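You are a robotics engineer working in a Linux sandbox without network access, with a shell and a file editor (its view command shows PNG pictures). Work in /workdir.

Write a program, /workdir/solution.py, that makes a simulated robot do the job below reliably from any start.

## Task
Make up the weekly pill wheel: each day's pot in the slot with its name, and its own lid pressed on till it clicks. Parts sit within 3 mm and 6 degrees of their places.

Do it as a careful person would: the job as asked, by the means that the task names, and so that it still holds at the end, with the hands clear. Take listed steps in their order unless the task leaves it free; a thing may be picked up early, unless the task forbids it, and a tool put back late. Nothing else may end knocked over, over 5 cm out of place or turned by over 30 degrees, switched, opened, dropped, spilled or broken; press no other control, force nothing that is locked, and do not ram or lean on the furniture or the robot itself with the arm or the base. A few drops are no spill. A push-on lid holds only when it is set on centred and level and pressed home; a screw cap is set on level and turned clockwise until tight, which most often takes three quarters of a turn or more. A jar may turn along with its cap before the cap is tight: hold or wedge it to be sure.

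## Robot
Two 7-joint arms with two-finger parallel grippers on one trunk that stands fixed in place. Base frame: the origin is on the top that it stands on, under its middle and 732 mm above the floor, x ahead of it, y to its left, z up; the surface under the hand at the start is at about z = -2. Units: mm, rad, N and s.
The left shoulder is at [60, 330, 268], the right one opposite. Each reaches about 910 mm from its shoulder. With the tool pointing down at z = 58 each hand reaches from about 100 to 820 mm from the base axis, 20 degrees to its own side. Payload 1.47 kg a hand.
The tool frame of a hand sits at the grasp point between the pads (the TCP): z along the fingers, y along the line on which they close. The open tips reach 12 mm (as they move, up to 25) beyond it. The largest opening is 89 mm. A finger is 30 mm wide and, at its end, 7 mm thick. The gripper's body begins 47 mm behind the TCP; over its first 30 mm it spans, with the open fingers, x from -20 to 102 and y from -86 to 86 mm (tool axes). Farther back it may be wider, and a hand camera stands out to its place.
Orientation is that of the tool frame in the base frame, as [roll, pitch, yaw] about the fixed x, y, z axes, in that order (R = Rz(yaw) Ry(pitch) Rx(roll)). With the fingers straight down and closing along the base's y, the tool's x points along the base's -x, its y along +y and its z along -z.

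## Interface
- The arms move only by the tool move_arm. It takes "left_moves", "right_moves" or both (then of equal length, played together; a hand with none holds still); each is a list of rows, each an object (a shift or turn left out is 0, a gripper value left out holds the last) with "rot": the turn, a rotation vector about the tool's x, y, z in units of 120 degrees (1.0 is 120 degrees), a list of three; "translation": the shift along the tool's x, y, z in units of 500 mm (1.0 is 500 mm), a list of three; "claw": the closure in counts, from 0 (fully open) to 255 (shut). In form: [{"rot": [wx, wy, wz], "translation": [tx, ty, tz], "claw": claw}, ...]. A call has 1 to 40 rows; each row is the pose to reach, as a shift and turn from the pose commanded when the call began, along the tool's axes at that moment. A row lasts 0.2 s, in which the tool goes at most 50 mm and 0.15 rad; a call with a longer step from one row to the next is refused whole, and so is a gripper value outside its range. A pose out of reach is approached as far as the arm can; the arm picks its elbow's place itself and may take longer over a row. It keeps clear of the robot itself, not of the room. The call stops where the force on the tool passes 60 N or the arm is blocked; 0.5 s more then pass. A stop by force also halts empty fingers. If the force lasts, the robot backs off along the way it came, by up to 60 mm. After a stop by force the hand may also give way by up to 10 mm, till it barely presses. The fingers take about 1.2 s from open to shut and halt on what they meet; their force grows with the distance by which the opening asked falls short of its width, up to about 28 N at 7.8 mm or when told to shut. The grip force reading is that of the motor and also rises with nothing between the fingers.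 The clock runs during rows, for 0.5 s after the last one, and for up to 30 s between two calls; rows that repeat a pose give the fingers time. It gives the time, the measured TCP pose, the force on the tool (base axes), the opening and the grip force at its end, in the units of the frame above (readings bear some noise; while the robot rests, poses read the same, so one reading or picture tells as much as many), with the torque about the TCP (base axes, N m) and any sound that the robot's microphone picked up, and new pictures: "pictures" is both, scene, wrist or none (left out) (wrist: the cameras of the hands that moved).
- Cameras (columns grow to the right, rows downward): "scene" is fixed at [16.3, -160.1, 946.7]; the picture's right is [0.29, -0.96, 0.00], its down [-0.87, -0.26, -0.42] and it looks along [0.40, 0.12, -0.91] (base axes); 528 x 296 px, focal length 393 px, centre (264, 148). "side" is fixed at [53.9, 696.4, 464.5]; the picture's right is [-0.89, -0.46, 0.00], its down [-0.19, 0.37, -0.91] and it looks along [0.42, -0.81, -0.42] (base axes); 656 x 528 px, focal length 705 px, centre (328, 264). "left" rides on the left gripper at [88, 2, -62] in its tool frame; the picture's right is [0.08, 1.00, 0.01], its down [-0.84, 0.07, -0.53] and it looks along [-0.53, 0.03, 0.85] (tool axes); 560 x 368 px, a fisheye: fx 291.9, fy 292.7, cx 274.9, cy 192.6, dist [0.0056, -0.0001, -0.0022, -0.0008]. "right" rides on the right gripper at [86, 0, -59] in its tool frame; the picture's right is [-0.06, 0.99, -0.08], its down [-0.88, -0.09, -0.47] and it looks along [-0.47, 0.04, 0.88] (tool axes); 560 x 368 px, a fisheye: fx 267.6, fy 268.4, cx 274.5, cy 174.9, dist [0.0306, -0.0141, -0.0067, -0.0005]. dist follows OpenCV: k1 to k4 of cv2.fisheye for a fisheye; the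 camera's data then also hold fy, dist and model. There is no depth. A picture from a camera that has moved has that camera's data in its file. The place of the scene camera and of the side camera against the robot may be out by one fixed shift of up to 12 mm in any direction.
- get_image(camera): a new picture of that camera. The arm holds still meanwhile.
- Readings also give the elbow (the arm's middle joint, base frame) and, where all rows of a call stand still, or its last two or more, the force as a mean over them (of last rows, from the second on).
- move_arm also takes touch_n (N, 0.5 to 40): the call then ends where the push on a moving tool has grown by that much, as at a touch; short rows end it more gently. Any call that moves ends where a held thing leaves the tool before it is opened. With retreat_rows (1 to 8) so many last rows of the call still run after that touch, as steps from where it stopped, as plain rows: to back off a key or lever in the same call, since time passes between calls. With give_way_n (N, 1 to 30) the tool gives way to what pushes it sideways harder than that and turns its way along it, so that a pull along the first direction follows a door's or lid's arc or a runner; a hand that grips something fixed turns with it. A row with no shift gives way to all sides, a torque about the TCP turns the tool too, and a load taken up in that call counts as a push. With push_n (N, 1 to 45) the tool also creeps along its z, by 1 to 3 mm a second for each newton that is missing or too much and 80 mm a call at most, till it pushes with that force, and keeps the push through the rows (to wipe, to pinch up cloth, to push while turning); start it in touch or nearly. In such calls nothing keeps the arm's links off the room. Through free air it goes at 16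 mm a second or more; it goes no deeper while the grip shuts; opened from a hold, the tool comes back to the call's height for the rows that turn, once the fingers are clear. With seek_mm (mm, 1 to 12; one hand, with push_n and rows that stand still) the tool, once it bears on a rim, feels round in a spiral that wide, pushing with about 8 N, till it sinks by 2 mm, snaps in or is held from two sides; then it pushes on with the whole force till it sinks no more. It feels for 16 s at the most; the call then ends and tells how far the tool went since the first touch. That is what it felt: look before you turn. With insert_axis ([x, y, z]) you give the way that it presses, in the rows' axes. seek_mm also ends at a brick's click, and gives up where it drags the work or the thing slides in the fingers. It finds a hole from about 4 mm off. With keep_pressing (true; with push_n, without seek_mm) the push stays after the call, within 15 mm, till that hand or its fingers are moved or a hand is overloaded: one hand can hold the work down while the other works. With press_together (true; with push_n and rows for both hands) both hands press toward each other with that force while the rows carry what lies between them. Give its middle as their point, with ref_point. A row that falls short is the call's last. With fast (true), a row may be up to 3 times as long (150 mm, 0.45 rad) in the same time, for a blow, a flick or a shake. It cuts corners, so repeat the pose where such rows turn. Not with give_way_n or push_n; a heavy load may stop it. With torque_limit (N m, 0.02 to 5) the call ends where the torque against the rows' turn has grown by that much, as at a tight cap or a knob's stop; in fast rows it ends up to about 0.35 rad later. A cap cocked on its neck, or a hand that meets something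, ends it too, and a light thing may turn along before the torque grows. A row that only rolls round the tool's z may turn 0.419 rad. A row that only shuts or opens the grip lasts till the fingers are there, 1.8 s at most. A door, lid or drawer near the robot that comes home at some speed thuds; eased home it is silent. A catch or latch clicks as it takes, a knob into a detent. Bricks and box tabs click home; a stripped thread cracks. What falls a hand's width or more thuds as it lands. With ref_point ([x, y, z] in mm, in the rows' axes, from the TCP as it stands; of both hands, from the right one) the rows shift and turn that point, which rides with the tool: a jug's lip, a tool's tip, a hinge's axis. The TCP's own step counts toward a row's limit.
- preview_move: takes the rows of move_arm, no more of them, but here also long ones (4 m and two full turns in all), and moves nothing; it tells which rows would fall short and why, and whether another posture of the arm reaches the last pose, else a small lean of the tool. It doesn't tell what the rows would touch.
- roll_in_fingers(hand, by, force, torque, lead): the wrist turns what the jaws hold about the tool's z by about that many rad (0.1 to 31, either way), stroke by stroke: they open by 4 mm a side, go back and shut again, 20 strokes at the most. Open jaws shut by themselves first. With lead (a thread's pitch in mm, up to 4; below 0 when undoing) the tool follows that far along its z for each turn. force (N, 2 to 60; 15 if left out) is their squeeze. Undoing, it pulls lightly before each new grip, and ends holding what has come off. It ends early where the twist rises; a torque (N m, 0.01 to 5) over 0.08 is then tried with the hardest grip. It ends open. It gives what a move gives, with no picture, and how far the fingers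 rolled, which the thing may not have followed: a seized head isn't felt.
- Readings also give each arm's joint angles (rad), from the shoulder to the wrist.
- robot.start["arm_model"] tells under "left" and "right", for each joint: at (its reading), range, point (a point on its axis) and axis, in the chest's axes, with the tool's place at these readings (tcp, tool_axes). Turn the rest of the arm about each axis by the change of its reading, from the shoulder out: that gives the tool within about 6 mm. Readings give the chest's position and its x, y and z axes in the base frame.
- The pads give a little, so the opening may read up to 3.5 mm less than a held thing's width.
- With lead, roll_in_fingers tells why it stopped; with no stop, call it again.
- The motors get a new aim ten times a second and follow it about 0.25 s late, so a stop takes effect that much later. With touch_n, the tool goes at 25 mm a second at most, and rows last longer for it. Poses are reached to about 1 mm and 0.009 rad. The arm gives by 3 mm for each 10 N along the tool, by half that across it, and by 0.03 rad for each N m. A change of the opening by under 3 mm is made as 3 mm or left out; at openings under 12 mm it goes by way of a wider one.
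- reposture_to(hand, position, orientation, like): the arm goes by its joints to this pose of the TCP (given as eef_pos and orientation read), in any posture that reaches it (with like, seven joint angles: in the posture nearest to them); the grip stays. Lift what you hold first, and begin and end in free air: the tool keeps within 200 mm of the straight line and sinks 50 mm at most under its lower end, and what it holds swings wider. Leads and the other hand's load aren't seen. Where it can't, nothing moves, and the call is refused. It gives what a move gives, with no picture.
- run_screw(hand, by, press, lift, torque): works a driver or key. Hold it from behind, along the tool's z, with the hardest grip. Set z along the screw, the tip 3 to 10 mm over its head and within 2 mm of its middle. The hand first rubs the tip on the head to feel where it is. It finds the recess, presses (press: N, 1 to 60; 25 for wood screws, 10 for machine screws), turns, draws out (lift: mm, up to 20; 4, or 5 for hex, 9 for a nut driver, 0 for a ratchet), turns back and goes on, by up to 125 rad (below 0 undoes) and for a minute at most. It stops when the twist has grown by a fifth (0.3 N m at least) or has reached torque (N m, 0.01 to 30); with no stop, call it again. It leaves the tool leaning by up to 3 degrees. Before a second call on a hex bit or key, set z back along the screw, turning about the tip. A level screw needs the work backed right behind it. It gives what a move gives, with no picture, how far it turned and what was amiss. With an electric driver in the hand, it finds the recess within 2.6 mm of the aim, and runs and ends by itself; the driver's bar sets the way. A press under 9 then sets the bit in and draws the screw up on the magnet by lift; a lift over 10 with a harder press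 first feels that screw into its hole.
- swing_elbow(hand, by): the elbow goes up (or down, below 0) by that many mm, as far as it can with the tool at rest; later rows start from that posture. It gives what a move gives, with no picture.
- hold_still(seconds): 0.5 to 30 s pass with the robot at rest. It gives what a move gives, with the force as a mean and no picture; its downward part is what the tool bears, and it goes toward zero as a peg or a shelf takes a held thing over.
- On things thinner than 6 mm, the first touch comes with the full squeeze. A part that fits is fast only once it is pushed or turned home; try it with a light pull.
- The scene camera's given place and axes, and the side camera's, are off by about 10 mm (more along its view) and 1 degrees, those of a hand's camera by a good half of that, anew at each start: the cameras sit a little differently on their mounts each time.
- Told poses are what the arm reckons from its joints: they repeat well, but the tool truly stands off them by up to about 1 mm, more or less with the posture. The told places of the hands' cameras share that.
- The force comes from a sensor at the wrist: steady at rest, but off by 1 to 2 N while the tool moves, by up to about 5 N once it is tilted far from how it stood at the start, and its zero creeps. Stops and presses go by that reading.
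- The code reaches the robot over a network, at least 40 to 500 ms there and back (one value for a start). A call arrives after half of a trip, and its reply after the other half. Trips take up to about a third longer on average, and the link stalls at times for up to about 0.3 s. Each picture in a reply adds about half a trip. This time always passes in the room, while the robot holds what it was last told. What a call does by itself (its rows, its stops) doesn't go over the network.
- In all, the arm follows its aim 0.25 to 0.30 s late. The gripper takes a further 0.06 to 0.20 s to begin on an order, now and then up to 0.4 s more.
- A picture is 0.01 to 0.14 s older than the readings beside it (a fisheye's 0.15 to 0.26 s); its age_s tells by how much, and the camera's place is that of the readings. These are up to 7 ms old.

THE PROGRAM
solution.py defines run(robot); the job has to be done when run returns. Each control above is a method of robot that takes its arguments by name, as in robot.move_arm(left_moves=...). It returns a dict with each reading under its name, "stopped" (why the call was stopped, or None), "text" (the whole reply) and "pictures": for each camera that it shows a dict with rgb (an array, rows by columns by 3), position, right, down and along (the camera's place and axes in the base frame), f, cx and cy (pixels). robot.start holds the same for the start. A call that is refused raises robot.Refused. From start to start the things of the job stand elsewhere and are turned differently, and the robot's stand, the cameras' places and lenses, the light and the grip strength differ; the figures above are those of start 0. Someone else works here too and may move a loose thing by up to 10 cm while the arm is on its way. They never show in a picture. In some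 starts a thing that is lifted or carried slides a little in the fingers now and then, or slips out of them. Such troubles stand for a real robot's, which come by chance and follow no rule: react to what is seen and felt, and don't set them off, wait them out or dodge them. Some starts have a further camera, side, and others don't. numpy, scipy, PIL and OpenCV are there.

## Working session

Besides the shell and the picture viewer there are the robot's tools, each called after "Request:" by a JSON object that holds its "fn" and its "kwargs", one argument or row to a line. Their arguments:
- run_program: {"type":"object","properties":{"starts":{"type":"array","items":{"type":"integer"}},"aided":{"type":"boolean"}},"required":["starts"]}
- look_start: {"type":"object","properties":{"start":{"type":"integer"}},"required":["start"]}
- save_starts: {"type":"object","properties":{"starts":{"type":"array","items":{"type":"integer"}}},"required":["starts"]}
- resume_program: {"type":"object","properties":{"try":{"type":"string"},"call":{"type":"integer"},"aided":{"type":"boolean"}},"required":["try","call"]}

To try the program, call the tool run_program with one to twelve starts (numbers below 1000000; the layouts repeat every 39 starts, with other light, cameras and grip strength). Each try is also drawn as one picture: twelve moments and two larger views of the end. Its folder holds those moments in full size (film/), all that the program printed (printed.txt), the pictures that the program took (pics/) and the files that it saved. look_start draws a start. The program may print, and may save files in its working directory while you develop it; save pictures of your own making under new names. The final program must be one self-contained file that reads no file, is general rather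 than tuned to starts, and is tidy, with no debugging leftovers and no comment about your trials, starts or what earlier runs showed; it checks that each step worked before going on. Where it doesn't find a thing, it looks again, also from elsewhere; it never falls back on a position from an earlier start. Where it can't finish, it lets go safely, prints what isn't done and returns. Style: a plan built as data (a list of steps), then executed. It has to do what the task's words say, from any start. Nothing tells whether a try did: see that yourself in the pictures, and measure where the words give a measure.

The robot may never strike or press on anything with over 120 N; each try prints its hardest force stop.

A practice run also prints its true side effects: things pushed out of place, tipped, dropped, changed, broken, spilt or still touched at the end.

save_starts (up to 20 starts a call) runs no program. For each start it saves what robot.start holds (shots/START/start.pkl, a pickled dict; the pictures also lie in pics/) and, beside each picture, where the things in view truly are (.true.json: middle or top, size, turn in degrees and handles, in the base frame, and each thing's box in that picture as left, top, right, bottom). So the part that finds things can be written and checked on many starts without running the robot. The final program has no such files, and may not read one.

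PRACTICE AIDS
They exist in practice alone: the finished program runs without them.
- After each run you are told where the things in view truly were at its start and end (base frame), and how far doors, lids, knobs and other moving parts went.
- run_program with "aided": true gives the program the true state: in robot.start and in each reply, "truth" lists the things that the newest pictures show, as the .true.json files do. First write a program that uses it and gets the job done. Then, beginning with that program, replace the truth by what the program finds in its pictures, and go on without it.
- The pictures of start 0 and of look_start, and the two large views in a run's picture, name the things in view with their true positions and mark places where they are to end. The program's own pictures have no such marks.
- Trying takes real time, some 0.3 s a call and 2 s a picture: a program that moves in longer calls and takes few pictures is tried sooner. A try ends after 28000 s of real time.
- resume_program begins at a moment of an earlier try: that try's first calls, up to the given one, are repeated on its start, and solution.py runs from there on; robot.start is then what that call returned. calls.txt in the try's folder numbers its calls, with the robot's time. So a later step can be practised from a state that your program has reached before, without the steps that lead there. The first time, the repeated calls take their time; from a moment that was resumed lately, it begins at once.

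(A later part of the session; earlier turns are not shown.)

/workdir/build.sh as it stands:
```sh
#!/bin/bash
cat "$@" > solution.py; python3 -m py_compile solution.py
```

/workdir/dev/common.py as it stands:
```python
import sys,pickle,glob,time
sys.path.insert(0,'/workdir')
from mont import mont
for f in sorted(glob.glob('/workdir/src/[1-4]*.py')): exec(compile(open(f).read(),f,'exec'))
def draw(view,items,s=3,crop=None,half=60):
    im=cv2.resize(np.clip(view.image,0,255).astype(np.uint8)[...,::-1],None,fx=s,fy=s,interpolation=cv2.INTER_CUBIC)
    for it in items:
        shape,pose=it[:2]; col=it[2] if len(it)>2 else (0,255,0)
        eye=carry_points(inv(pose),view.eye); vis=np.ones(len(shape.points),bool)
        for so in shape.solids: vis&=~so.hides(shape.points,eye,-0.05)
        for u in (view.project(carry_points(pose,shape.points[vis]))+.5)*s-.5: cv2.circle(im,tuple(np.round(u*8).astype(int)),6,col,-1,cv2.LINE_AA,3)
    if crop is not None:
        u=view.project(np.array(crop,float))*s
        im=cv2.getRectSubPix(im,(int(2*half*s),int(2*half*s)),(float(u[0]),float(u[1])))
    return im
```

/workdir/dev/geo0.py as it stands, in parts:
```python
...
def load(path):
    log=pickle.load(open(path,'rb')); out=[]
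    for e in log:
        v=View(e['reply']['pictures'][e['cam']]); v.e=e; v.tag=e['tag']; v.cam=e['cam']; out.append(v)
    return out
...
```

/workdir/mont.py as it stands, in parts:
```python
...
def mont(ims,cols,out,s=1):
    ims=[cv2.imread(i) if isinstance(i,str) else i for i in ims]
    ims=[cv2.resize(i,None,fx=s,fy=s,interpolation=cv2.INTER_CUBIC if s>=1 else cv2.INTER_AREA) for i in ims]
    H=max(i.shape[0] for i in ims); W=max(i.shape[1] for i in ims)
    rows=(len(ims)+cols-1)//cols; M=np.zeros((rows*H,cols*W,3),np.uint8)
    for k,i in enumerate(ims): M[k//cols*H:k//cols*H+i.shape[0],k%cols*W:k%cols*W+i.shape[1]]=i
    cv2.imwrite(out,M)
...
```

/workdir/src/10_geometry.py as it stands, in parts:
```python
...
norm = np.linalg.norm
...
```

```bash
cd /workdir && cat runs/005_start17/printed.txt | cut -c1-220 | head -150; ls runs/005_start17 runs/005_start17/pics | head -30
```

```text
1 travel [-0.08 -0.60 0.30 -0.09 0.23 -0.06] F [0.10 0.10 0.00] M [-0.02 0.02 0.00] gap 88.7 0.1 t 3.8  
{'name': 'pill wheel base', 'centre': [339.0, 16.0, 8.0], 'size': [167.0, 167.0, 31.0], 'yaw': -102.0, 'tilt': 0, 'foot_top_z': [-8.0, 24.0]}
2 travel [0.27 -0.60 -0.46 0.09 0.00 0.21] F [0.00 0.10 0.30] M [-0.01 0.00 0.00] gap 29.6 0.1 t 6.4  
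4 travel [0.22 0.93 0.15 0.19 0.17 -0.26] F [-0.10 -0.20 -0.20] M [0.02 0.00 0.00] gap 29.6 0.0 t 9.1  
6 travel [0.23 0.48 0.26 -0.09 -0.40 0.04] F [-0.20 0.10 0.10] M [-0.02 -0.03 -0.01] gap 29.6 0.1 t 11.8  
8 travel [0.22 0.34 -0.14 0.02 -0.23 0.02] F [-0.40 0.40 0.40] M [-0.07 -0.06 0.00] gap 29.6 0.0 t 19.1  
10 travel [0.13 -0.18 -0.37 -0.03 -0.11 0.11] F [-0.10 0.50 0.10] M [-0.07 -0.02 -0.03] gap 29.6 0.1 t 21.9  
12 travel [-0.37 -0.63 0.74 -0.09 0.00 -0.16] F [-0.10 -0.10 0.30] M [0.01 -0.01 0.00] gap 29.6 0.0 t 24.6  
calib [339.57 16.13 14.82 0.00 0.00 167.71] 0.9275985649357302 [-2.08 0.59 -9.98 0.85 0.08 -0.39] [1.0952665  0.97523373 0.9419877 ]
===== tuesday pot {'name': 'tuesday pot', 'centre': [237.0, 219.0, 13.0], 'size': [49.0, 31.0, 30.0], 'yaw': 101.0, 'tilt': 0, 'foot_top_z': [-2.0, 27.0]}
14 travel [0.13 -0.70 -0.20 0.03 0.00 0.01] F [-0.20 0.00 0.10] M [0.00 -0.02 0.00] gap 5.4 0.0 t 41.9  
fit1 [0.18 0.05 -0.42 -0.06 -0.11 0.44] 0.7623432173530208
16 pre [0.08 0.41 0.25 0.10 -0.06 -0.07] F [0.00 -0.20 0.30] M [0.03 0.00 0.00] gap 5.4 0.1 t 44.2  
fit2 [0.15 0.15 -0.51 -0.03 -0.24 0.29] 0.8068118070390936
18 pre [0.36 -0.34 -0.80 -0.04 -0.03 0.30] F [-0.10 0.20 0.00] M [-0.03 -0.01 0.00] gap 5.4 0.0 t 46.1  
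19   settle [-0.53 0.00 0.20 -0.04 0.09 -0.22] F [-0.10 0.30 0.10] M [-0.05 -0.01 0.00] gap 5.4 0.1 t 47.4  
20   settle [0.57 -0.39 0.30 -0.04 -0.03 -0.22] F [-0.10 0.20 0.30] M [-0.04 -0.01 0.00] gap 5.4 0.0 t 48.6  
21 down [-0.42 -0.00 -0.30 -0.04 -0.03 0.30] F [-0.30 0.00 0.20] M [0.00 -0.04 0.00] gap 5.4 0.1 t 50.8  
23 grip [-0.42 -0.00 -0.30 -0.04 0.09 0.30] F [-0.30 -0.10 0.10] M [0.01 -0.04 0.00] gap 2.7 24.8 t 53.2  
24 lift [0.16 0.74 -0.00 -0.00 0.00 -0.00] F [-0.40 -0.20 -0.20] M [0.02 -0.06 -0.01] gap 2.7 24.7 t 55.1  
inhand [-0.42 0.54 -0.64 0.44 0.06 0.40] expected [0.01 -0.48 -0.31 0.09 -0.04 0.30] 0.8246352378436974
26 travel [-0.18 0.11 0.70 -0.02 0.00 -0.03] F [0.00 0.40 -0.30] M [-0.04 0.00 0.00] gap 2.7 24.7 t 60.2  
inhand [-0.31 -0.00 -0.52 0.27 -0.10 0.56] 0.7536455273753527
wheel [-0.23 0.07 0.13 0.05 -0.01 -0.03] 0.8558641498543559
28 entry [0.91 0.23 -0.46 0.00 0.24 -0.10] F [-0.10 -0.20 -0.10] M [0.03 -0.01 0.00] gap 2.7 25.0 t 63.1  
29   settle [0.01 0.01 0.73 0.00 -0.27 0.36] F [-0.10 0.20 0.10] M [-0.03 -0.01 0.00] gap 2.7 24.6 t 64.4  
30   settle [-0.08 -0.25 -0.07 0.00 0.24 -0.10] F [0.00 0.00 0.10] M [0.00 0.00 0.00] gap 2.7 24.7 t 65.7  
32 insert [-0.17 0.15 0.93 0.00 -0.16 -0.10] F [-0.50 0.30 3.10] M [-0.06 0.05 -0.01] gap 2.7 24.8 t 69.6  
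34 open [-0.04 0.10 2.03 -0.11 -0.16 -0.10] F [-0.30 0.20 0.30] M [-0.04 -0.04 0.00] gap 5.1 0.0 t 71.9  
35 up [-0.09 -0.04 -0.40 0.11 0.00 -0.00] F [-0.20 0.20 0.00] M [-0.03 -0.03 -0.01] gap 5.1 0.0 t 74.2  
check [-0.17 0.87 -1.72 0.50 -0.50 -0.17] 0.6736096503157455 {'name': 'tuesday pot', 'centre': [322.0, 52.0, 29.0], 'size': [49.0, 31.0, 30.0], 'yaw': -154.0, 'tilt': 0, 'foot_top_z': [14.0, 44.0]} {'name': 'pill wheel b
===== thursday pot {'name': 'thursday pot', 'centre': [288.0, 348.0, 13.0], 'size': [49.0, 31.0, 30.0], 'yaw': -143.0, 'tilt': 0, 'foot_top_z': [-2.0, 27.0]}
37 travel [-0.87 0.01 -0.40 0.09 0.29 0.27] F [-0.10 -0.10 0.20] M [0.01 -0.02 0.00] gap 5.1 0.1 t 77.7  
fit1 [0.38 0.14 -1.36 -0.24 -0.95 0.16] 0.7154884017462997
39 pre [0.08 -0.30 0.32 0.06 -0.48 -0.24] F [-0.30 -0.10 0.40] M [0.01 -0.05 0.00] gap 5.1 0.1 t 80.0  
fit2 [0.32 -0.01 -0.68 0.04 -0.97 -0.02] 0.6889037887069688
41 pre [-0.35 -0.16 -0.60 -0.19 0.33 0.13] F [0.00 0.30 0.50] M [-0.05 0.00 0.00] gap 5.1 0.0 t 81.9  
42   settle [0.77 0.20 0.60 -0.08 -0.07 0.14] F [-0.20 -0.10 0.20] M [0.01 -0.02 -0.01] gap 5.1 0.1 t 83.2  
43   settle [-0.41 -0.08 -0.50 0.44 0.03 -0.32] F [-0.30 0.20 0.20] M [-0.04 -0.03 -0.01] gap 5.1 0.0 t 84.5  
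44 down [-0.09 0.33 0.10 0.04 -0.13 0.20] F [-0.20 0.00 0.30] M [0.00 -0.02 0.00] gap 5.1 0.0 t 86.6  
46 grip [-0.07 0.47 -0.10 -0.08 -0.13 0.20] F [-0.10 -0.20 0.60] M [-0.01 -0.02 0.00] gap 2.7 25.1 t 88.8  
47 lift [0.08 0.06 -0.13 -0.23 0.17 -0.12] F [-0.20 -0.10 0.20] M [0.01 -0.04 -0.01] gap 2.7 24.1 t 90.7  
inhand [-0.09 0.34 -0.30 0.81 0.13 0.42] expected [0.48 -0.14 -0.12 -0.13 -0.08 0.20] 0.7222863887145506
49 travel [-0.06 0.25 1.47 0.09 -0.23 0.10] F [-0.40 -0.10 -0.10] M [0.01 -0.06 -0.01] gap 2.7 24.5 t 95.8  
inhand [-0.25 0.57 -0.11 -0.05 0.22 0.36] 0.7409423298377231
wheel [0.23 0.57 -0.13 0.01 -0.04 0.05] 0.8499194556357906
51 entry [-0.56 -0.07 -0.63 -0.13 0.22 -0.32] F [-0.10 -0.10 0.10] M [0.01 -0.02 0.00] gap 2.7 25.0 t 98.7  
52   settle [0.63 0.11 -0.43 -0.19 -0.18 0.20] F [-0.20 0.10 0.10] M [-0.02 -0.02 0.00] gap 2.7 24.7 t 100.0  
53   settle [-0.41 0.17 -0.13 0.10 0.05 -0.03] F [-0.30 0.10 -0.10] M [-0.02 -0.05 0.00] gap 2.7 24.5 t 101.3  
55 insert [-0.20 -0.29 0.87 0.10 -0.01 -0.03] F [-0.60 0.20 0.60] M [-0.02 -0.06 0.00] gap 2.7 24.7 t 105.1 stopped in row 12 (left hand): the force on the tool changed by as much as was asked; the  
57 open [-0.23 -0.19 0.87 -0.02 -0.01 -0.03] F [-0.30 0.20 0.10] M [-0.03 -0.04 -0.01] gap 6.1 0.1 t 107.5  
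58 up [0.13 0.34 -0.00 0.11 -0.00 -0.00] F [-0.20 -0.10 0.30] M [0.01 -0.03 -0.01] gap 6.1 0.0 t 109.8  
check [0.38 -0.01 -1.83 0.44 -2.77 -0.34] 0.6337722471243491 {'name': 'thursday pot', 'centre': [379.0, 24.0, 29.0], 'size': [49.0, 31.0, 30.0], 'yaw': 103.0, 'tilt': 0, 'foot_top_z': [14.0, 44.0]} {'name': 'pill wheel b
===== wednesday pot {'name': 'wednesday pot', 'centre': [495.0, 190.0, 13.0], 'size': [49.0, 31.0, 30.0], 'yaw': -6.0, 'tilt': 0, 'foot_top_z': [-2.0, 27.0]}
60 travel [-0.72 0.51 0.30 0.21 0.23 -0.12] F [-0.20 -0.20 0.40] M [0.02 -0.03 0.00] gap 6.1 0.1 t 114.9  
fit1 [0.16 -0.10 -1.42 0.08 -0.58 -0.59] 0.7902609690416154
62 pre [0.18 -0.37 0.17 -0.20 -0.43 -0.20] F [-0.30 -0.20 0.20] M [0.03 -0.04 0.00] gap 6.1 0.0 t 117.2  
fit2 [0.23 -0.29 -0.48 0.17 -0.27 -0.42] 0.7747345164372138
64 pre [0.74 0.16 -0.47 0.34 0.17 0.49] F [-0.30 0.10 0.30] M [-0.02 -0.05 0.00] gap 6.1 0.0 t 119.1  
65   settle [-0.39 -0.01 0.53 -0.47 -0.00 -0.19] F [-0.50 0.00 0.10] M [-0.01 -0.07 0.00] gap 6.1 0.0 t 120.4  
66   settle [-0.37 0.19 -0.67 0.11 0.28 -0.19] F [-0.20 0.40 -0.10] M [-0.05 -0.03 0.00] gap 6.1 0.1 t 121.7  
67 down [-0.05 -0.05 0.73 -0.06 -0.12 0.32] F [-0.10 0.40 0.00] M [-0.06 -0.02 0.00] gap 6.1 0.0 t 123.8  
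69 grip [-0.14 0.06 0.63 -0.06 -0.12 0.32] F [0.00 0.40 0.20] M [-0.06 0.00 0.00] gap 2.7 24.9 t 125.8  
70 lift [0.15 -0.42 -0.33 0.00 -0.00 0.00] F [-0.60 0.10 0.00] M [-0.02 -0.09 0.00] gap 2.7 25.2 t 127.7  
inhand [-0.01 0.17 0.17 0.14 0.01 0.40] expected [0.07 -0.23 0.62 -0.12 -0.06 0.32] 0.7565912680565543
72 travel [0.79 0.31 0.67 0.03 0.11 -0.21] F [-0.20 -0.10 0.10] M [0.01 -0.01 -0.01] gap 2.7 25.2 t 134.4  
inhand [0.12 0.75 0.38 -0.18 0.08 0.42] 0.7304585515964195
wheel [-0.33 -0.13 -0.04 0.02 -0.03 -0.18] 0.8064089167348902
74 entry [-1.22 -0.08 -0.49 -0.11 0.30 0.05] F [-0.30 0.00 0.10] M [0.00 -0.04 0.00] gap 2.7 25.1 t 137.3  
75   settle [0.44 -0.32 -0.40 0.01 -0.45 0.05] F [-0.40 0.20 -0.20] M [-0.02 -0.06 0.00] gap 2.7 25.2 t 138.6  
76   settle [0.30 -0.15 0.60 -0.04 0.30 0.05] F [-0.40 0.20 0.00] M [-0.02 -0.05 0.01] gap 2.7 25.2 t 139.9  
78 insert [-0.17 0.06 -6.20 0.01 0.18 0.05] F [-0.60 0.60 0.20] M [0.02 -0.05 0.01] gap 2.7 24.6 t 143.0 stopped in row 8 (left hand): the force on the tool changed by as much as was asked; the c 
80 open [-0.03 0.11 -6.30 0.01 0.30 0.05] F [-0.40 0.10 0.10] M [-0.01 -0.05 0.00] gap 6.5 0.1 t 145.4  
81 up [-0.31 -0.18 -0.60 -0.00 0.00 -0.00] F [-0.30 0.20 -0.10] M [-0.03 -0.05 -0.01] gap 6.5 0.0 t 147.4  
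check [0.06 -0.41 -1.29 -0.24 -1.01 0.17] 0.7407007374011304 {'name': 'wednesday pot', 'centre': [358.0, 52.0, 29.0], 'size': [49.0, 31.0, 30.0], 'yaw': 155.0, 'tilt': 0, 'foot_top_z': [14.0, 44.0]} {'name': 'pill wheel 
===== friday pot {'name': 'friday pot', 'centre': [336.0, 208.0, 13.0], 'size': [49.0, 31.0, 30.0], 'yaw': 85.0, 'tilt': 0, 'foot_top_z': [-2.0, 27.0]}
83 travel [0.43 -0.10 -0.10 -0.21 -0.40 -0.00] F [-0.10 -0.10 0.20] M [0.01 -0.01 -0.01] gap 6.5 0.1 t 151.4  
fit1 [-0.66 0.56 -1.84 -0.28 -0.40 0.52] 0.7720848182091355
85 pre [0.42 0.35 -0.30 -0.02 0.00 -0.18] F [-0.10 -0.20 0.30] M [0.03 -0.01 0.00] gap 6.5 0.0 t 153.6  
fit2 [-0.71 0.47 -1.09 -0.23 -0.35 0.32] 0.7446385880733712
87 pre [0.17 -0.20 -0.06 0.03 0.05 0.15] F [-0.20 0.00 0.10] M [-0.01 -0.03 0.00] gap 6.5 0.1 t 155.5  
88   settle [-0.51 0.15 0.04 0.03 0.05 0.15] F [-0.20 0.00 0.10] M [0.00 -0.03 0.00] gap 6.5 0.0 t 156.8  
89   settle [0.37 -0.12 -0.16 0.03 0.05 -0.37] F [-0.20 0.00 0.20] M [0.00 -0.03 0.00] gap 6.5 0.0 t 158.1  
90 down [0.30 -0.01 0.44 -0.03 0.05 0.15] F [-0.30 -0.10 0.40] M [0.01 -0.05 0.01] gap 6.5 0.1 t 160.2  
92 grip [0.30 -0.01 0.44 -0.03 0.05 0.15] F [-0.20 0.00 0.30] M [0.01 -0.04 0.00] gap 2.7 25.3 t 162.7  
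93 lift [-0.44 -0.47 -0.42 -0.00 -0.00 0.00] F [0.00 -0.10 0.30] M [0.00 0.00 0.00] gap 2.7 24.4 t 164.5  
inhand [-0.18 1.08 0.17 0.82 0.05 0.45] expected [-0.00 0.27 0.44 0.05 -0.03 0.15] 0.8164842761306104
95 travel [0.63 0.04 0.58 -0.09 -0.00 0.17] F [-0.50 -0.20 0.00] M [0.03 -0.07 0.00] gap 2.7 24.7 t 167.7  
inhand [-0.46 1.19 0.91 0.38 0.28 0.62] 0.7953008793759067
wheel [0.70 0.23 -0.01 0.01 -0.01 0.02] 0.8506133306463024
97 entry [-0.78 0.39 0.21 0.04 0.02 -0.20] F [-0.20 0.00 0.10] M [0.01 -0.03 0.01] gap 2.7 24.9 t 170.6  
98   settle [0.90 0.07 -0.97 0.04 0.02 -0.20] F [-0.10 0.10 0.20] M [-0.02 -0.01 0.00] gap 2.7 24.9 t 171.9  
99   settle [-0.23 -0.69 0.02 0.04 0.02 0.31] F [-0.40 0.30 0.20] M [-0.04 -0.05 0.00] gap 2.7 24.7 t 173.2  
101 insert [-0.31 -0.23 -6.68 -0.07 0.02 0.31] F [-0.50 0.50 0.50] M [-0.02 -0.06 0.01] gap 2.7 24.6 t 176.3 stopped in row 8 (left hand): the force on the tool changed by as much as was asked; the c 
103 open [-0.97 -0.09 -6.89 -0.01 0.02 -0.20] F [-0.70 -0.10 0.20] M [0.02 -0.09 -0.01] gap 5.4 0.0 t 178.6  
104 up [0.34 0.11 0.20 0.00 -0.00 -0.00] F [-0.30 -0.60 0.00] M [0.09 -0.04 0.00] gap 5.4 0.1 t 180.7  
check [0.03 0.59 -1.73 1.36 -1.03 -0.62] 0.6673228631043423 {'name': 'friday pot', 'centre': [370.0, -10.0, 29.0], 'size': [49.0, 31.0, 30.0], 'yaw': 52.0, 'tilt': 0, 'foot_top_z': [14.0, 44.0]} {'name': 'pill wheel base
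===== thursday lid {'name': 'thursday lid', 'centre': [405.0, 171.0, 8.0], 'size': [49.0, 31.0, 20.0], 'yaw': -12.0, 'tilt': 0, 'foot_top_z': [-2.0, 18.0]}
106 travel [0.04 -0.93 -0.20 -0.02 0.11 0.33] F [-0.30 0.00 0.20] M [0.00 -0.04 0.00] gap 18.4 0.1 t 183.9  
fit1 [0.44 0.16 0.55 -0.01 0.05 -0.34] 0.6071279945246201
108 pre [0.09 -0.38 1.00 -0.20 -0.06 -0.06] F [-0.30 0.10 0.30] M [-0.01 -0.05 -0.01] gap 18.4 0.0 t 186.1  
fit2 [0.58 0.25 0.95 -0.09 0.03 -0.21] 0.5346502903165601
110 pre [0.28 0.21 -1.01 -0.12 -0.08 0.06] F [-0.50 0.20 0.20] M [-0.04 -0.07 0.00] gap 18.4 0.0 t 188.0  
111   settle [0.09 -0.16 -0.01 -0.12 -0.08 0.06] F [-0.50 0.20 0.00] M [-0.03 -0.07 0.00] gap 18.4 0.0 t 189.3  
112   settle [-0.66 0.62 0.19 0.58 0.15 0.06] F [-0.40 -0.20 0.10] M [0.03 -0.06 0.00] gap 18.4 0.0 t 190.6  
113 down [0.29 -0.74 -0.21 -0.12 -0.08 0.12] F [-0.40 0.20 0.30] M [-0.03 -0.05 0.00] gap 18.4 0.1 t 192.7  
115 grip [0.06 -0.38 -0.01 -0.12 -0.08 -0.23] F [-0.30 -0.10 0.40] M [0.01 -0.03 0.00] gap 11.2 28.3 t 194.9  
116 lift [0.16 0.27 -0.15 -0.00 0.00 -0.00] F [-0.70 0.40 0.10] M [-0.06 -0.10 0.00] gap 11.2 27.8 t 196.8  
inhand [-0.05 -0.58 -0.57 0.26 -0.22 -0.01] expected [-0.02 -0.34 -0.00 0.12 -0.08 -0.23] 0.5632979864677377
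118 travel [0.68 -0.25 0.75 -0.26 -0.23 -0.13] F [-0.10 0.10 -0.20] M [-0.02 -0.01 0.00] gap 11.2 27.8 t 202.2  
inhand [-0.10 -0.01 0.22 0.22 -0.12 0.04] 0.4828248609047946
wheel [-0.74 -0.48 0.17 0.02 -0.03 -0.06] 0.6887425662507639
pot [0.40 -0.41 -0.07 0.01 -0.02 0.07] 0.5201249335763644 157
120 entry [-0.71 0.26 -0.47 0.30 -0.13 -0.04] F [-0.40 0.20 0.00] M [-0.03 -0.05 0.00] gap 11.2 27.4 t 205.1  
121   settle [0.31 -0.12 -0.77 -0.12 0.44 0.47] F [-0.70 0.30 0.20] M [-0.04 -0.09 0.00] gap 11.2 28.1 t 206.4  
122   settle [0.29 -0.03 0.53 -0.23 -0.07 -0.04] F [-0.30 0.50 -0.30] M [-0.08 -0.04 0.00] gap 11.2 27.9 t 207.7  
124 insert [-0.56 0.50 -1.87 0.30 -0.07 -0.04] F [-0.30 -0.10 1.40] M [0.01 -0.04 0.00] gap 11.2 27.6 t 210.7 stopped in row 8 (left hand): the force on the tool changed by as much as was asked; the c 
125 push 10 [0.51 0.75 -0.77 0.11 0.10 -0.16] F [-0.30 1.50 10.00] M [0.03 -0.09 -0.01] gap 11.2 28.0 t 212.8  {'heard': 'snap'}
126 push 20 [0.64 1.09 -0.67 0.23 0.22 -0.04] F [-1.60 4.80 19.90] M [0.16 -0.03 -0.07] gap 11.2 28.3 t 214.9  
127 push 30 [0.62 1.19 -0.47 -0.12 0.22 -0.04] F [-3.20 6.80 29.60] M [0.18 0.02 -0.05] gap 11.2 27.7 t 217.0  
128 push 44 [0.89 1.34 1.83 -0.00 0.39 -0.04] F [-6.10 12.60 44.30] M [0.37 0.06 -0.02] gap 11.2 28.3 t 219.1  
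130 open [0.57 1.38 0.84 -0.00 0.27 0.07] F [-0.40 -0.50 1.60] M [-0.02 -0.06 0.01] gap 18.0 0.0 t 222.4  
131 up [-0.66 -1.97 23.19 0.41 -0.46 0.00] F [-0.70 0.00 -0.10] M [0.01 -0.10 0.00] gap 18.0 0.1 t 224.3  
check [0.49 1.04 -0.22 -0.37 -0.11 0.09] 0.3748947141789548 {'name': 'thursday lid', 'centre': [379.0, 26.0, 49.0], 'size': [49.0, 31.0, 20.0], 'yaw': 103.0, 'tilt': 0, 'foot_top_z': [39.0, 59.0]} {'name': 'pill wheel ba
===== friday lid {'name': 'friday lid', 'centre': [353.0, 317.0, 8.0], 'size': [49.0, 31.0, 20.0], 'yaw': -89.0, 'tilt': 0, 'foot_top_z': [-2.0, 18.0]}
133 travel [-1.41 0.34 0.40 -0.26 0.40 -0.32] F [-0.10 0.10 0.20] M [-0.01 -0.01 0.00] gap 18.0 0.1 t 227.9  
fit1 [-0.10 0.31 -0.89 -0.25 -0.37 -0.41] 0.6446989715899545
135 pre [-0.27 -0.50 0.43 0.13 -0.31 0.02] F [-0.40 0.10 0.30] M [-0.02 -0.05 0.00] gap 18.0 0.0 t 230.1  
fit2 [-0.21 0.37 -0.28 -0.31 -0.90 -0.55] 0.5625115140876679
137 pre [-0.57 0.53 -0.11 0.07 0.21 -0.13] F [-0.50 0.10 0.10] M [-0.01 -0.07 0.00] gap 18.0 0.0 t 232.0  
138   settle [0.53 0.43 -0.33 0.02 -0.19 -0.12] F [-0.20 0.00 0.10] M [0.01 -0.03 0.00] gap 18.0 0.0 t 233.3  
139   settle [0.36 -0.56 0.68 0.02 -0.19 0.33] F [-0.40 0.00 0.30] M [0.01 -0.05 0.00] gap 18.0 0.0 t 234.6  
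140 down [-0.09 0.72 -0.32 0.13 0.27 -0.13] F [-0.20 0.30 0.20] M [-0.04 -0.02 0.00] gap 18.0 0.0 t 236.7  
142 grip [-0.09 0.82 -0.32 0.13 0.27 -0.13] F [-0.30 0.30 0.30] M [-0.04 -0.03 0.01] gap 11.2 27.9 t 238.9  
143 lift [-0.29 -0.50 0.27 -0.00 -0.06 0.00] F [-0.70 0.10 -0.40] M [-0.02 -0.09 0.00] gap 11.2 27.8 t 240.8  
inhand [0.54 -0.56 -0.08 0.15 -0.12 -0.26] expected [0.05 -0.77 -0.30 0.13 -0.27 -0.13] 0.38224161518242367
145 travel [0.17 0.09 -1.73 0.32 -0.40 -0.02] F [0.00 0.30 -0.10] M [-0.04 0.00 0.00] gap 11.2 27.7 t 248.9  
inhand [0.14 -0.89 -0.19 0.25 -0.40 -0.20] 0.5048391255600168
wheel [0.76 0.25 -0.31 -0.07 0.01 -0.06] 0.7635638767748232
pot [-0.05 -0.76 -0.08 -0.02 0.04 -0.33] 0.6336050527184585 167
147 entry [0.30 0.13 0.05 -0.17 0.25 -0.21] F [-0.30 0.20 0.00] M [-0.03 -0.05 0.00] gap 11.2 28.2 t 251.8  
148   settle [0.22 0.19 -0.05 -0.18 0.25 0.31] F [-0.20 0.20 0.00] M [-0.03 -0.02 0.00] gap 11.2 27.4 t 253.2  
149   settle [-0.69 0.01 -0.05 0.11 -0.15 -0.21] F [0.00 0.20 -0.20] M [-0.03 0.00 0.01] gap 11.2 27.8 t 254.4  
151 insert [-0.09 -0.20 -0.15 0.11 -0.20 0.31] F [-0.10 0.00 -0.20] M [-0.03 -0.07 0.01] gap 11.2 28.0 t 258.0 stopped in row 10 (left hand): the force on the tool changed by as much as was asked; the  {'heard': 'snap'}
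152 push 10 [-1.00 -0.37 0.65 0.22 -0.60 0.31] F [-1.10 1.20 10.70] M [-0.04 -0.09 0.02] gap 11.2 28.0 t 260.1  
153 push 20 [-1.03 -0.73 0.85 0.22 -0.60 0.31] F [-3.00 4.00 18.80] M [0.05 -0.07 0.03] gap 11.2 28.9 t 262.2  
154 push 30 [-1.60 -0.80 1.14 0.22 -0.72 0.31] F [-5.00 7.90 30.00] M [0.16 -0.01 0.04] gap 11.2 27.7 t 264.3  
155 push 44 [-1.23 -0.96 1.85 0.34 -0.95 0.31] F [-6.50 9.50 42.90] M [0.26 0.06 0.06] gap 11.2 28.3 t 266.4  
157 open [-1.06 -1.09 0.95 0.34 -0.83 0.31] F [-1.50 -0.50 1.90] M [-0.03 -0.07 0.00] gap 18.0 0.0 t 269.6  
158 up [0.47 0.79 24.29 -0.29 0.40 -0.00] F [-0.40 0.00 0.10] M [0.00 -0.05 0.00] gap 18.0 0.1 t 271.5  
runs/005_start17:
calls.txt
film
film.png
log.pkl
pics
printed.txt
solution.py

runs/005_start17/pics:
000_left.json
000_left.png
000_right.json
000_right.png
000_scene.json
000_scene.png
000_side.json
000_side.png
004_left.json
004_left.png
006_left.json
006_left.png
009_left.json
009_left.png
012_left.json
012_left.png
014_left.json
014_left.png
017_left.json
017_left.png
```

View /workdir/start0/pics/000_scene.png

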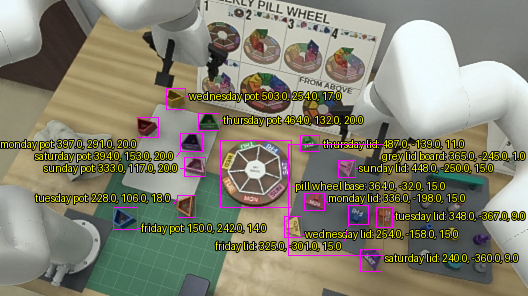

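View /workdir/start0/pics/000_side.png

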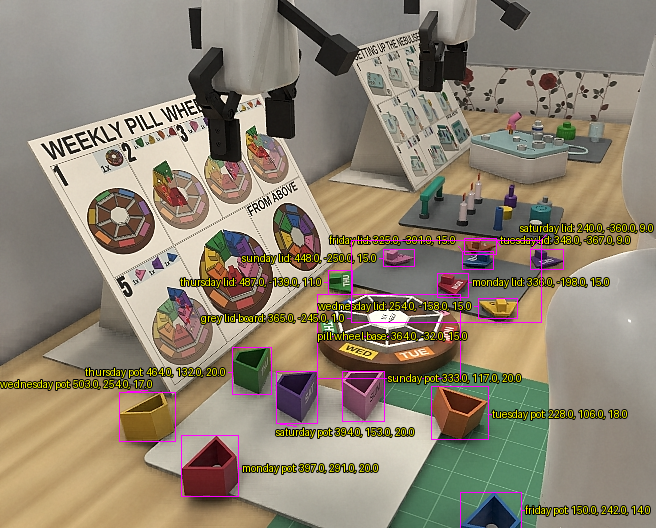

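```bash
cd /workdir && sed -n 120,135p runs/005_start17/calls.txt | cut -c1-400; cat > dev/t3.py <<'E'
exec(open('/workdir/dev/common.py').read())
log=pickle.load(open('runs/005_start17/log.pkl','rb'))
ims=[cv2.imdecode(e['pic']['rgb'],1)[...,::-1].copy() for e in log if e['n'] in (61,63,68,73,77,82,109,119,123,146,156,159)]
print(len(ims)); mont(ims,3,'v/m.png',1)
E
cat mont.py; python3 dev/t3.py
```

```text
120 205.1 s move_arm
121 206.4 s move_arm
122 207.7 s move_arm
123 208.0 s get_image
124 210.7 s move_arm
125 212.8 s move_arm
126 214.9 s move_arm
127 217.0 s move_arm
128 219.1 s move_arm
129 219.4 s get_image
130 222.4 s move_arm
131 224.3 s move_arm
132 224.7 s get_image
133 227.9 s move_arm
134 228.2 s get_image
135 230.1 s move_arm
import cv2,sys,numpy as np
def mont(ims,cols,out,s=1):
    ims=[cv2.imread(i) if isinstance(i,str) else i for i in ims]
    ims=[cv2.resize(i,None,fx=s,fy=s,interpolation=cv2.INTER_CUBIC if s>=1 else cv2.INTER_AREA) for i in ims]
    H=max(i.shape[0] for i in ims); W=max(i.shape[1] for i in ims)
    rows=(len(ims)+cols-1)//cols; M=np.zeros((rows*H,cols*W,3),np.uint8)
    for k,i in enumerate(ims): M[k//cols*H:k//cols*H+i.shape[0],k%cols*W:k%cols*W+i.shape[1]]=i
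    cv2.imwrite(out,M)
if __name__=='__main__': mont(sys.argv[4:],int(sys.argv[2]),sys.argv[1],float(sys.argv[3]))
12
```

View /workdir/v/m.png

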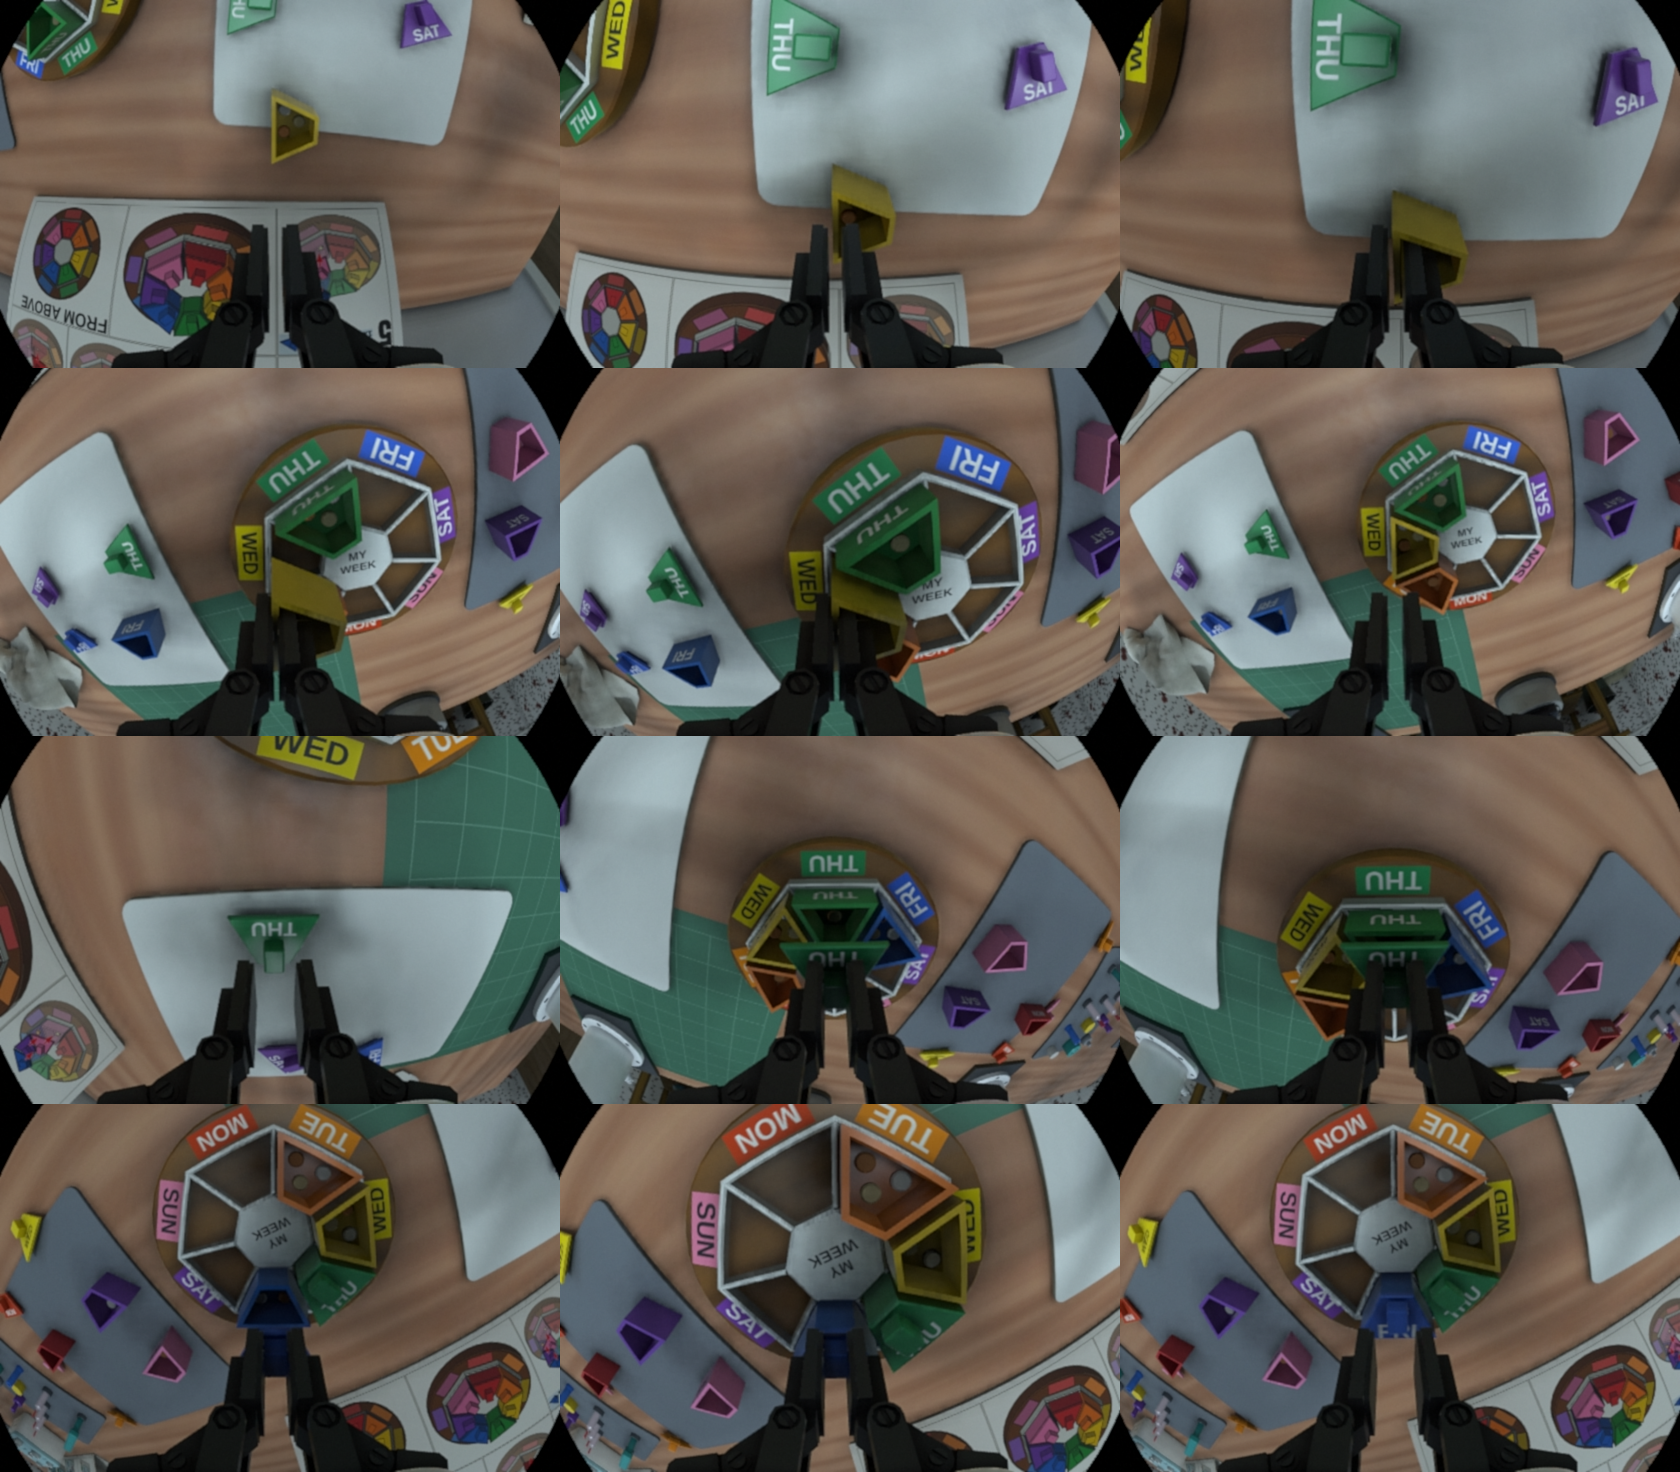

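```bash
cd /workdir && cat > dev/exp2.py <<'E'
def run(robot):
    import time
    def mv(rows,**kw):
        t=time.time(); r=robot.move_arm(left_moves=rows,**kw)
        print(r['clock'],r['left_eef_pos'],r['left_orientation'],r['left_force'],r['left_grip_width'],r['stopped'],'%.1f'%(time.time()-t)); return r
    print({k:v for k,v in robot.start.items() if k.startswith('left')})
    r=mv([{'translation':[0,0,0]}]*6,push_n=44); print(r['text'][:600])
    r=mv([{'translation':[0,0,0],'claw':203}]*2); print(r['text'][:600])
    r=mv([{'translation':[0,0,-k*14/500]} for k in (1,2,3,4,4)]); print(r['text'][:600])
    r=mv([{'translation':[0,0,0]}]*2)
    for k in range(9): mv([{'translation':[.3/500,0,-.3/500],'rot':[0,0,.003/2.094]}])
    for k in range(6): mv([{'translation':[-.3/500,0,.3/500],'rot':[0,0,-.003/2.094]}])
    for n in (1,10,40):
        t=time.time(); r=robot.preview_move(left_moves=[{'translation':[0,0,-.4*(k+1)/n],'rot':[0,0,.5*(k+1)/n]} for k in range(n)]); print(r,time.time()-t)
E
./build.sh dev/exp2.py; cat > dev/t4.py <<'E'
import sys; sys.path.insert(0,'/workdir')
import numpy as np, json, glob, pickle
def truth(s):
    T={}
    for f in glob.glob('shots/%d/pics/*.true.json'%s):
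        j=json.load(open(f)); j=j if isinstance(j,list) else j.get('things',j)
        for t in j: T[t['name']]=t
    return T
S=pickle.load(open('shots/0/start.pkl','rb')); print(S['arm_model']['left'])
for s in range(39):
    T=truth(s); w=np.array(T['pill wheel base']['centre'][:2]); C={'L':np.array([60,330]),'R':np.array([60,-330])}
    rw={k:int(np.linalg.norm(w-c)) for k,c in C.items()}
    P={n:np.array(t['centre'][:2]) for n,t in T.items() if n.endswith(('day pot','day lid'))}
    hard=[(n[:3]+n[-3:],tuple(int(a) for a in p),[int(np.linalg.norm(p-c)) for c in C.values()]) for n,p in P.items() if not any(190<np.linalg.norm(p-c)<680 and rw[k]<650 and (k=='L' and (p[1]>-240 or p[0]>300) or k=='R' and (p[1]<240 or p[0]>300)) for k,c in C.items())]
    print(s,len(P),w,list(rw.values()),hard)
E
python3 dev/t4.py
```

```text
{'at': [0.81751, -0.15586, -0.31067, 2.01987, -0.048, 1.27112, -2.61625], 'range': [[-3.05433, 3.05433], [-2.02458, 2.05949], [-3.05433, 3.05433], [-0.05236, 3.15905], [-3.05433, 3.05433], [-1.65806, 3.10669], [-3.05433, 3.05433]], 'point': [[60.0, 330.0, 0.0], [60.0, 330.0, 0.0], [28.9, 363.2, 289.5], [74.4, 338.1, 297.2], [379.2, 166.0, 269.9], [379.2, 166.0, 269.9], [444.9, 127.8, 172.9]], 'axis': [[0.0, 0.0, -1.0], [0.7294, 0.6841, 0.0], [0.1062, -0.1133, -0.9879], [0.4879, 0.8716, -0.0475], [-0.8266, 0.4788, 0.2957], [0.5008, 0.8656, -0.0017], [0.0013, 0.0012, 1.0]], 'slides': [False, False, False, False, False, False, False], 'tcp': [444.7, 127.7, 23.1], 'tool_axes': [[-1.0, -0.0009, 0.0013], [-0.0009, 1.0, -0.0012], [-0.0013, -0.0012, -1.0]]}
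0 14 [364. -32.] [472, 425] [('fripot', (150, 242), [125, 579]), ('satlid', (240, -360), [713, 182])]
1 14 [310.  55.] [371, 459] [('fripot', (217, 347), [157, 694]), ('sunlid', (156, -250), [587, 124])]
2 14 [367. -89.] [519, 390] [('tuelid', (205, -394), [738, 158]), ('satlid', (155, -255), [592, 121])]
3 14 [348.  48.] [403, 475] [('fripot', (207, 348), [148, 693])]
4 14 [357.  63.] [399, 492] [('satlid', (230, -265), [618, 182])]
5 14 [396.  39.] [444, 499] [('fripot', (154, 269), [112, 606]), ('satlid', (215, -306), [654, 156])]
6 14 [209.  86.] [285, 441] [('tuepot', (195, 253), [155, 598]), ('fripot', (178, 335), [118, 675]), ('sunpot', (243, 363), [185, 716])]
7 14 [376.  83.] [401, 520] []
8 14 [382. 112.] [388, 546] [('fripot', (187, 360), [130, 701])]
9 14 [ 328. -150.] [549, 322] [('frilid', (205, -408), [752, 164]), ('satlid', (101, -435), [766, 112])]
10 14 [359.  82.] [388, 509] []
11 14 [382.  79.] [408, 520] []
12 14 [433. 259.] [379, 697] []
13 14 [327.  47.] [389, 461] [('thupot', (233, 351), [174, 702])]
14 14 [ 373. -109.] [539, 383] [('wedlid', (192, -261), [605, 148])]
15 14 [362.  46.] [414, 482] [('tuepot', (206, 265), [159, 612]), ('fripot', (200, 376), [147, 719]), ('tuelid', (214, -263), [612, 167])]
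16 14 [343.  -3.] [437, 432] [('monpot', (222, -333), [682, 162]), ('satlid', (150, -290), [626, 98]), ('sunlid', (193, 315), [133, 658])]
17 14 [339.  16.] [420, 444] [('monlid', (194, -277), [621, 144])]
18 14 [320. 159.] [311, 553] [('fripot', (175, 423), [147, 761])]
19 14 [385. -36.] [489, 438] [('satlid', (238, -355), [707, 179])]
20 14 [352.  11.] [432, 448] []
21 14 [346. -80.] [499, 379] [('frilid', (215, -245), [595, 176]), ('satlid', (199, -348), [692, 140])]
22 14 [338.   8.] [425, 437] []
23 14 [371.  62.] [410, 500] [('monlid', (227, 384), [175, 733]), ('satlid', (236, -283), [637, 182])]
24 14 [359. -15.] [456, 434] [('fripot', (216, 264), [169, 614]), ('satlid', (200, -312), [657, 141])]
25 14 [278. 292.] [221, 659] [('monpot', (107, 436), [115, 767])]
26 14 [382. -82.] [522, 406] []
27 14 [336.   4.] [427, 433] [('fripot', (150, 252), [119, 588]), ('monlid', (233, -336), [688, 173]), ('satlid', (212, -262), [611, 166])]
28 14 [256.  51.] [340, 428] [('fripot', (200, 281), [148, 626])]
29 14 [326.   5.] [419, 427] [('fripot', (158, 246), [129, 584]), ('satlid', (197, -287), [632, 143])]
30 14 [367.  45.] [418, 484] [('fripot', (212, 272), [162, 620]), ('sunlid', (218, -277), [627, 166])]
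31 14 [390. -39.] [495, 439] [('fripot', (190, 252), [151, 596])]
32 14 [213. 108.] [269, 463] [('tuepot', (221, 293), [165, 643]), ('fripot', (121, 445), [130, 777])]
33 14 [340.  52.] [394, 473] [('sunpot', (221, 342), [161, 691]), ('tuelid', (190, -293), [636, 135])]
34 14 [385.  58.] [423, 506] []
35 14 [311.  -8.] [421, 408] [('wedlid', (171, -317), [656, 111])]
36 14 [ 305. -170.] [556, 292] []
37 14 [405. -67.] [525, 433] [('monlid', (195, -372), [714, 141])]
38 14 [358. -52.] [484, 407] [('satlid', (230, -393), [742, 181])]
```

Request:
{"fn": "resume_program", "kwargs": {
  "try": "005_start17",
  "call": 127
}}

```text
start 17: the program ran to its end; ended at 243 s after 22 calls; force stops 0; side effects: none; picture: runs/006_start17/film.png
truly, at the start (base frame, mm): pill wheel base middle [339.0, 16.0, 8.0], turned -102.0 degrees; monday pot middle [277.0, -257.0, 13.0], turned 89.0 degrees; tuesday pot middle [237.0, 219.0, 13.0], turned 101.0 degrees; wednesday pot middle [495.0, 190.0, 13.0], turned -6.0 degrees; thursday pot middle [288.0, 348.0, 13.0], turned -143.0 degrees; friday pot middle [336.0, 208.0, 13.0], turned 85.0 degrees; saturday pot middle [293.0, -128.0, 13.0], turned 87.0 degrees; sunday pot middle [372.0, -134.0, 13.0], turned -79.0 degrees; monday lid middle [194.0, -277.0, 8.0], turned 61.0 degrees; tuesday lid middle [408.0, -322.0, 6.0], turned 20.0 degrees; wednesday lid middle [185.0, -155.0, 6.0], turned 102.0 degrees; thursday lid middle [405.0, 171.0, 8.0], turned -12.0 degrees; friday lid middle [353.0, 317.0, 8.0], turned -89.0 degrees; saturday lid middle [421.0, 293.0, 8.0], turned 107.0 degrees; sunday lid middle [279.0, -306.0, 5.0], turned 1.0 degrees; white pot board middle [378.0, 251.0, -5.0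], turned -101.0 degrees
truly, at the end (base frame, mm): pill wheel base middle [340.0, 15.0, 8.0], turned -103.0 degrees; monday pot middle [277.0, -257.0, 13.0], turned 89.0 degrees; tuesday pot middle [322.0, 51.0, 29.0], turned -154.0 degrees; wednesday pot middle [358.0, 51.0, 29.0], turned 155.0 degrees; thursday pot middle [379.0, 26.0, 29.0], turned 103.0 degrees; friday pot middle [370.0, -10.0, 29.0], turned 52.0 degrees; saturday pot middle [293.0, -128.0, 13.0], turned 87.0 degrees; sunday pot middle [372.0, -134.0, 13.0], turned -79.0 degrees; monday lid middle [194.0, -277.0, 8.0], turned 61.0 degrees; tuesday lid middle [408.0, -322.0, 6.0], turned 20.0 degrees; wednesday lid middle [185.0, -155.0, 6.0], turned 102.0 degrees; thursday lid middle [379.0, 26.0, 49.0], turned 103.0 degrees; friday lid middle [353.0, 317.0, 8.0], turned -89.0 degrees; saturday lid middle [421.0, 293.0, 8.0], turned 107.0 degrees; sunday lid middle [279.0, -306.0, 5.0], turned 1.0 degrees; white pot board middle [378.0, 251.0, -5.0], turned -101.0 degrees
orce: [0.0, 0.1, 0.0]
right_mean force: [-0.05, 0.07, -0.01]
right_wrist_torque: [-0.04, -0.02, -0.01]
right_grip_width: 88.7
right_grip_force: 0.1
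right_joint angles: [0.222
223.8 [374.0, 23.8, 105.3] [-3.138, 0.005, 0.23] [-0.2, 0.4, 0.3] 18.0 None 3.3
clock: 223.8
left_eef_pos: [374.0, 23.8, 105.3]
left_orientation: [-3.138, 0.005, 0.23]
left_force: [-0.2, 0.4, 0.3]
left_wrist_torque: [-0.06, -0.02, 0.0]
left_grip_width: 18.0
left_grip_force: 0.0
left_joint angles: [2.546, -1.33, -1.438, 2.21, -1.292, 1.534, 1.854]
left_elbow: [323.0, 445.9, 345.0]
right_eef_pos: [249.6, -519.7, 289.6]
right_orientation: [3.14, -0.004, 1.602]
right_force: [-0.1, 0.0, -0.1]
right_wrist_torque: [-0.02, -0.02, -0.01]
right_grip_width: 88.7
right_grip_force: 0.0
right_joint angles: [0.222, -1.014, -0.641, 2.443, -0.529, 1.602, -1.773]
right_elbow: [-153.9, -409
225.1 [374.1, 23.9, 105.2] [-3.138, 0.005, 0.23] [-0.2, 0.3, 0.2] 18.0 None 1.2
226.2 [374.1, 24.0, 106.1] [-3.136, 0.005, 0.23] [-0.1, 0.2, 0.5] 18.0 None 1.3
227.3 [375.4, 24.4, 106.2] [-3.136, 0.005, 0.23] [-0.3, 0.2, 0.2] 18.0 None 1.0
228.4 [375.3, 24.4, 106.3] [-3.136, 0.005, 0.23] [-0.2, 0.1, 0.1] 18.0 None 1.0
229.5 [375.3, 24.3, 107.1] [-3.136, 0.005, 0.222] [-0.2, -0.1, 0.2] 18.0 None 1.1
230.6 [375.9, 24.7, 107.0] [-3.138, 0.005, 0.222] [-0.1, 0.1, 0.1] 18.0 None 1.1
231.7 [376.1, 24.8, 107.0] [-3.136, 0.005, 0.222] [-0.2, 0.0, 0.1] 18.0 None 1.1
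232.8 [376.3, 24.5, 108.1] [-3.136, 0.005, 0.213] [-0.3, 0.2, 0.1] 18.0 None 1.2
233.9 [376.3, 24.5, 108.0] [-3.136, 0.005, 0.213] [-0.3, 0.2, 0.1] 18.0 None 1.0
235.0 [377.1, 24.9, 108.1] [-3.136, 0.005, 0.213] [-0.4, 0.2, 0.0] 18.0 None 1.0
236.1 [377.1, 24.9, 108.1] [-3.136, 0.005, 0.213] [-0.4, 0.2, 0.1] 18.0 None 1.0
237.2 [376.3, 24.6, 107.9] [-3.136, 0.005, 0.213] [-0.5, 0.2, -0.1] 18.0 None 0.9
238.2 [376.4, 24.7, 107.8] [-3.136, 0.005, 0.213] [-0.4, 0.1, -0.1] 18.0 None 1.1
239.3 [376.2, 24.7, 106.8] [-3.136, 0.005, 0.222] [-0.3, 0.1, -0.1] 18.0 None 0.9
240.4 [375.3, 24.2, 107.0] [-3.136, 0.005, 0.222] [-0.1, 0.2, -0.1] 18.0 None 0.9
241.5 [375.4, 24.3, 107.0] [-3.136, 0.005, 0.222] [-0.1, 0.2, -0.1] 18.0 None 0.9
{'stopped': None, 'text': 'every row is in reach', 'every row is in reach': '', 'pictures': {}} 0.33377671241760254
{'stopped': None, 'text': 'every row is in reach', 'every row is in reach': '', 'pictures': {}} 0.3482222557067871
{'stopped': None, 'text': 'every row is in reach', 'every row is in reach': '', 'pictures': {}} 0.3745133876800537
```

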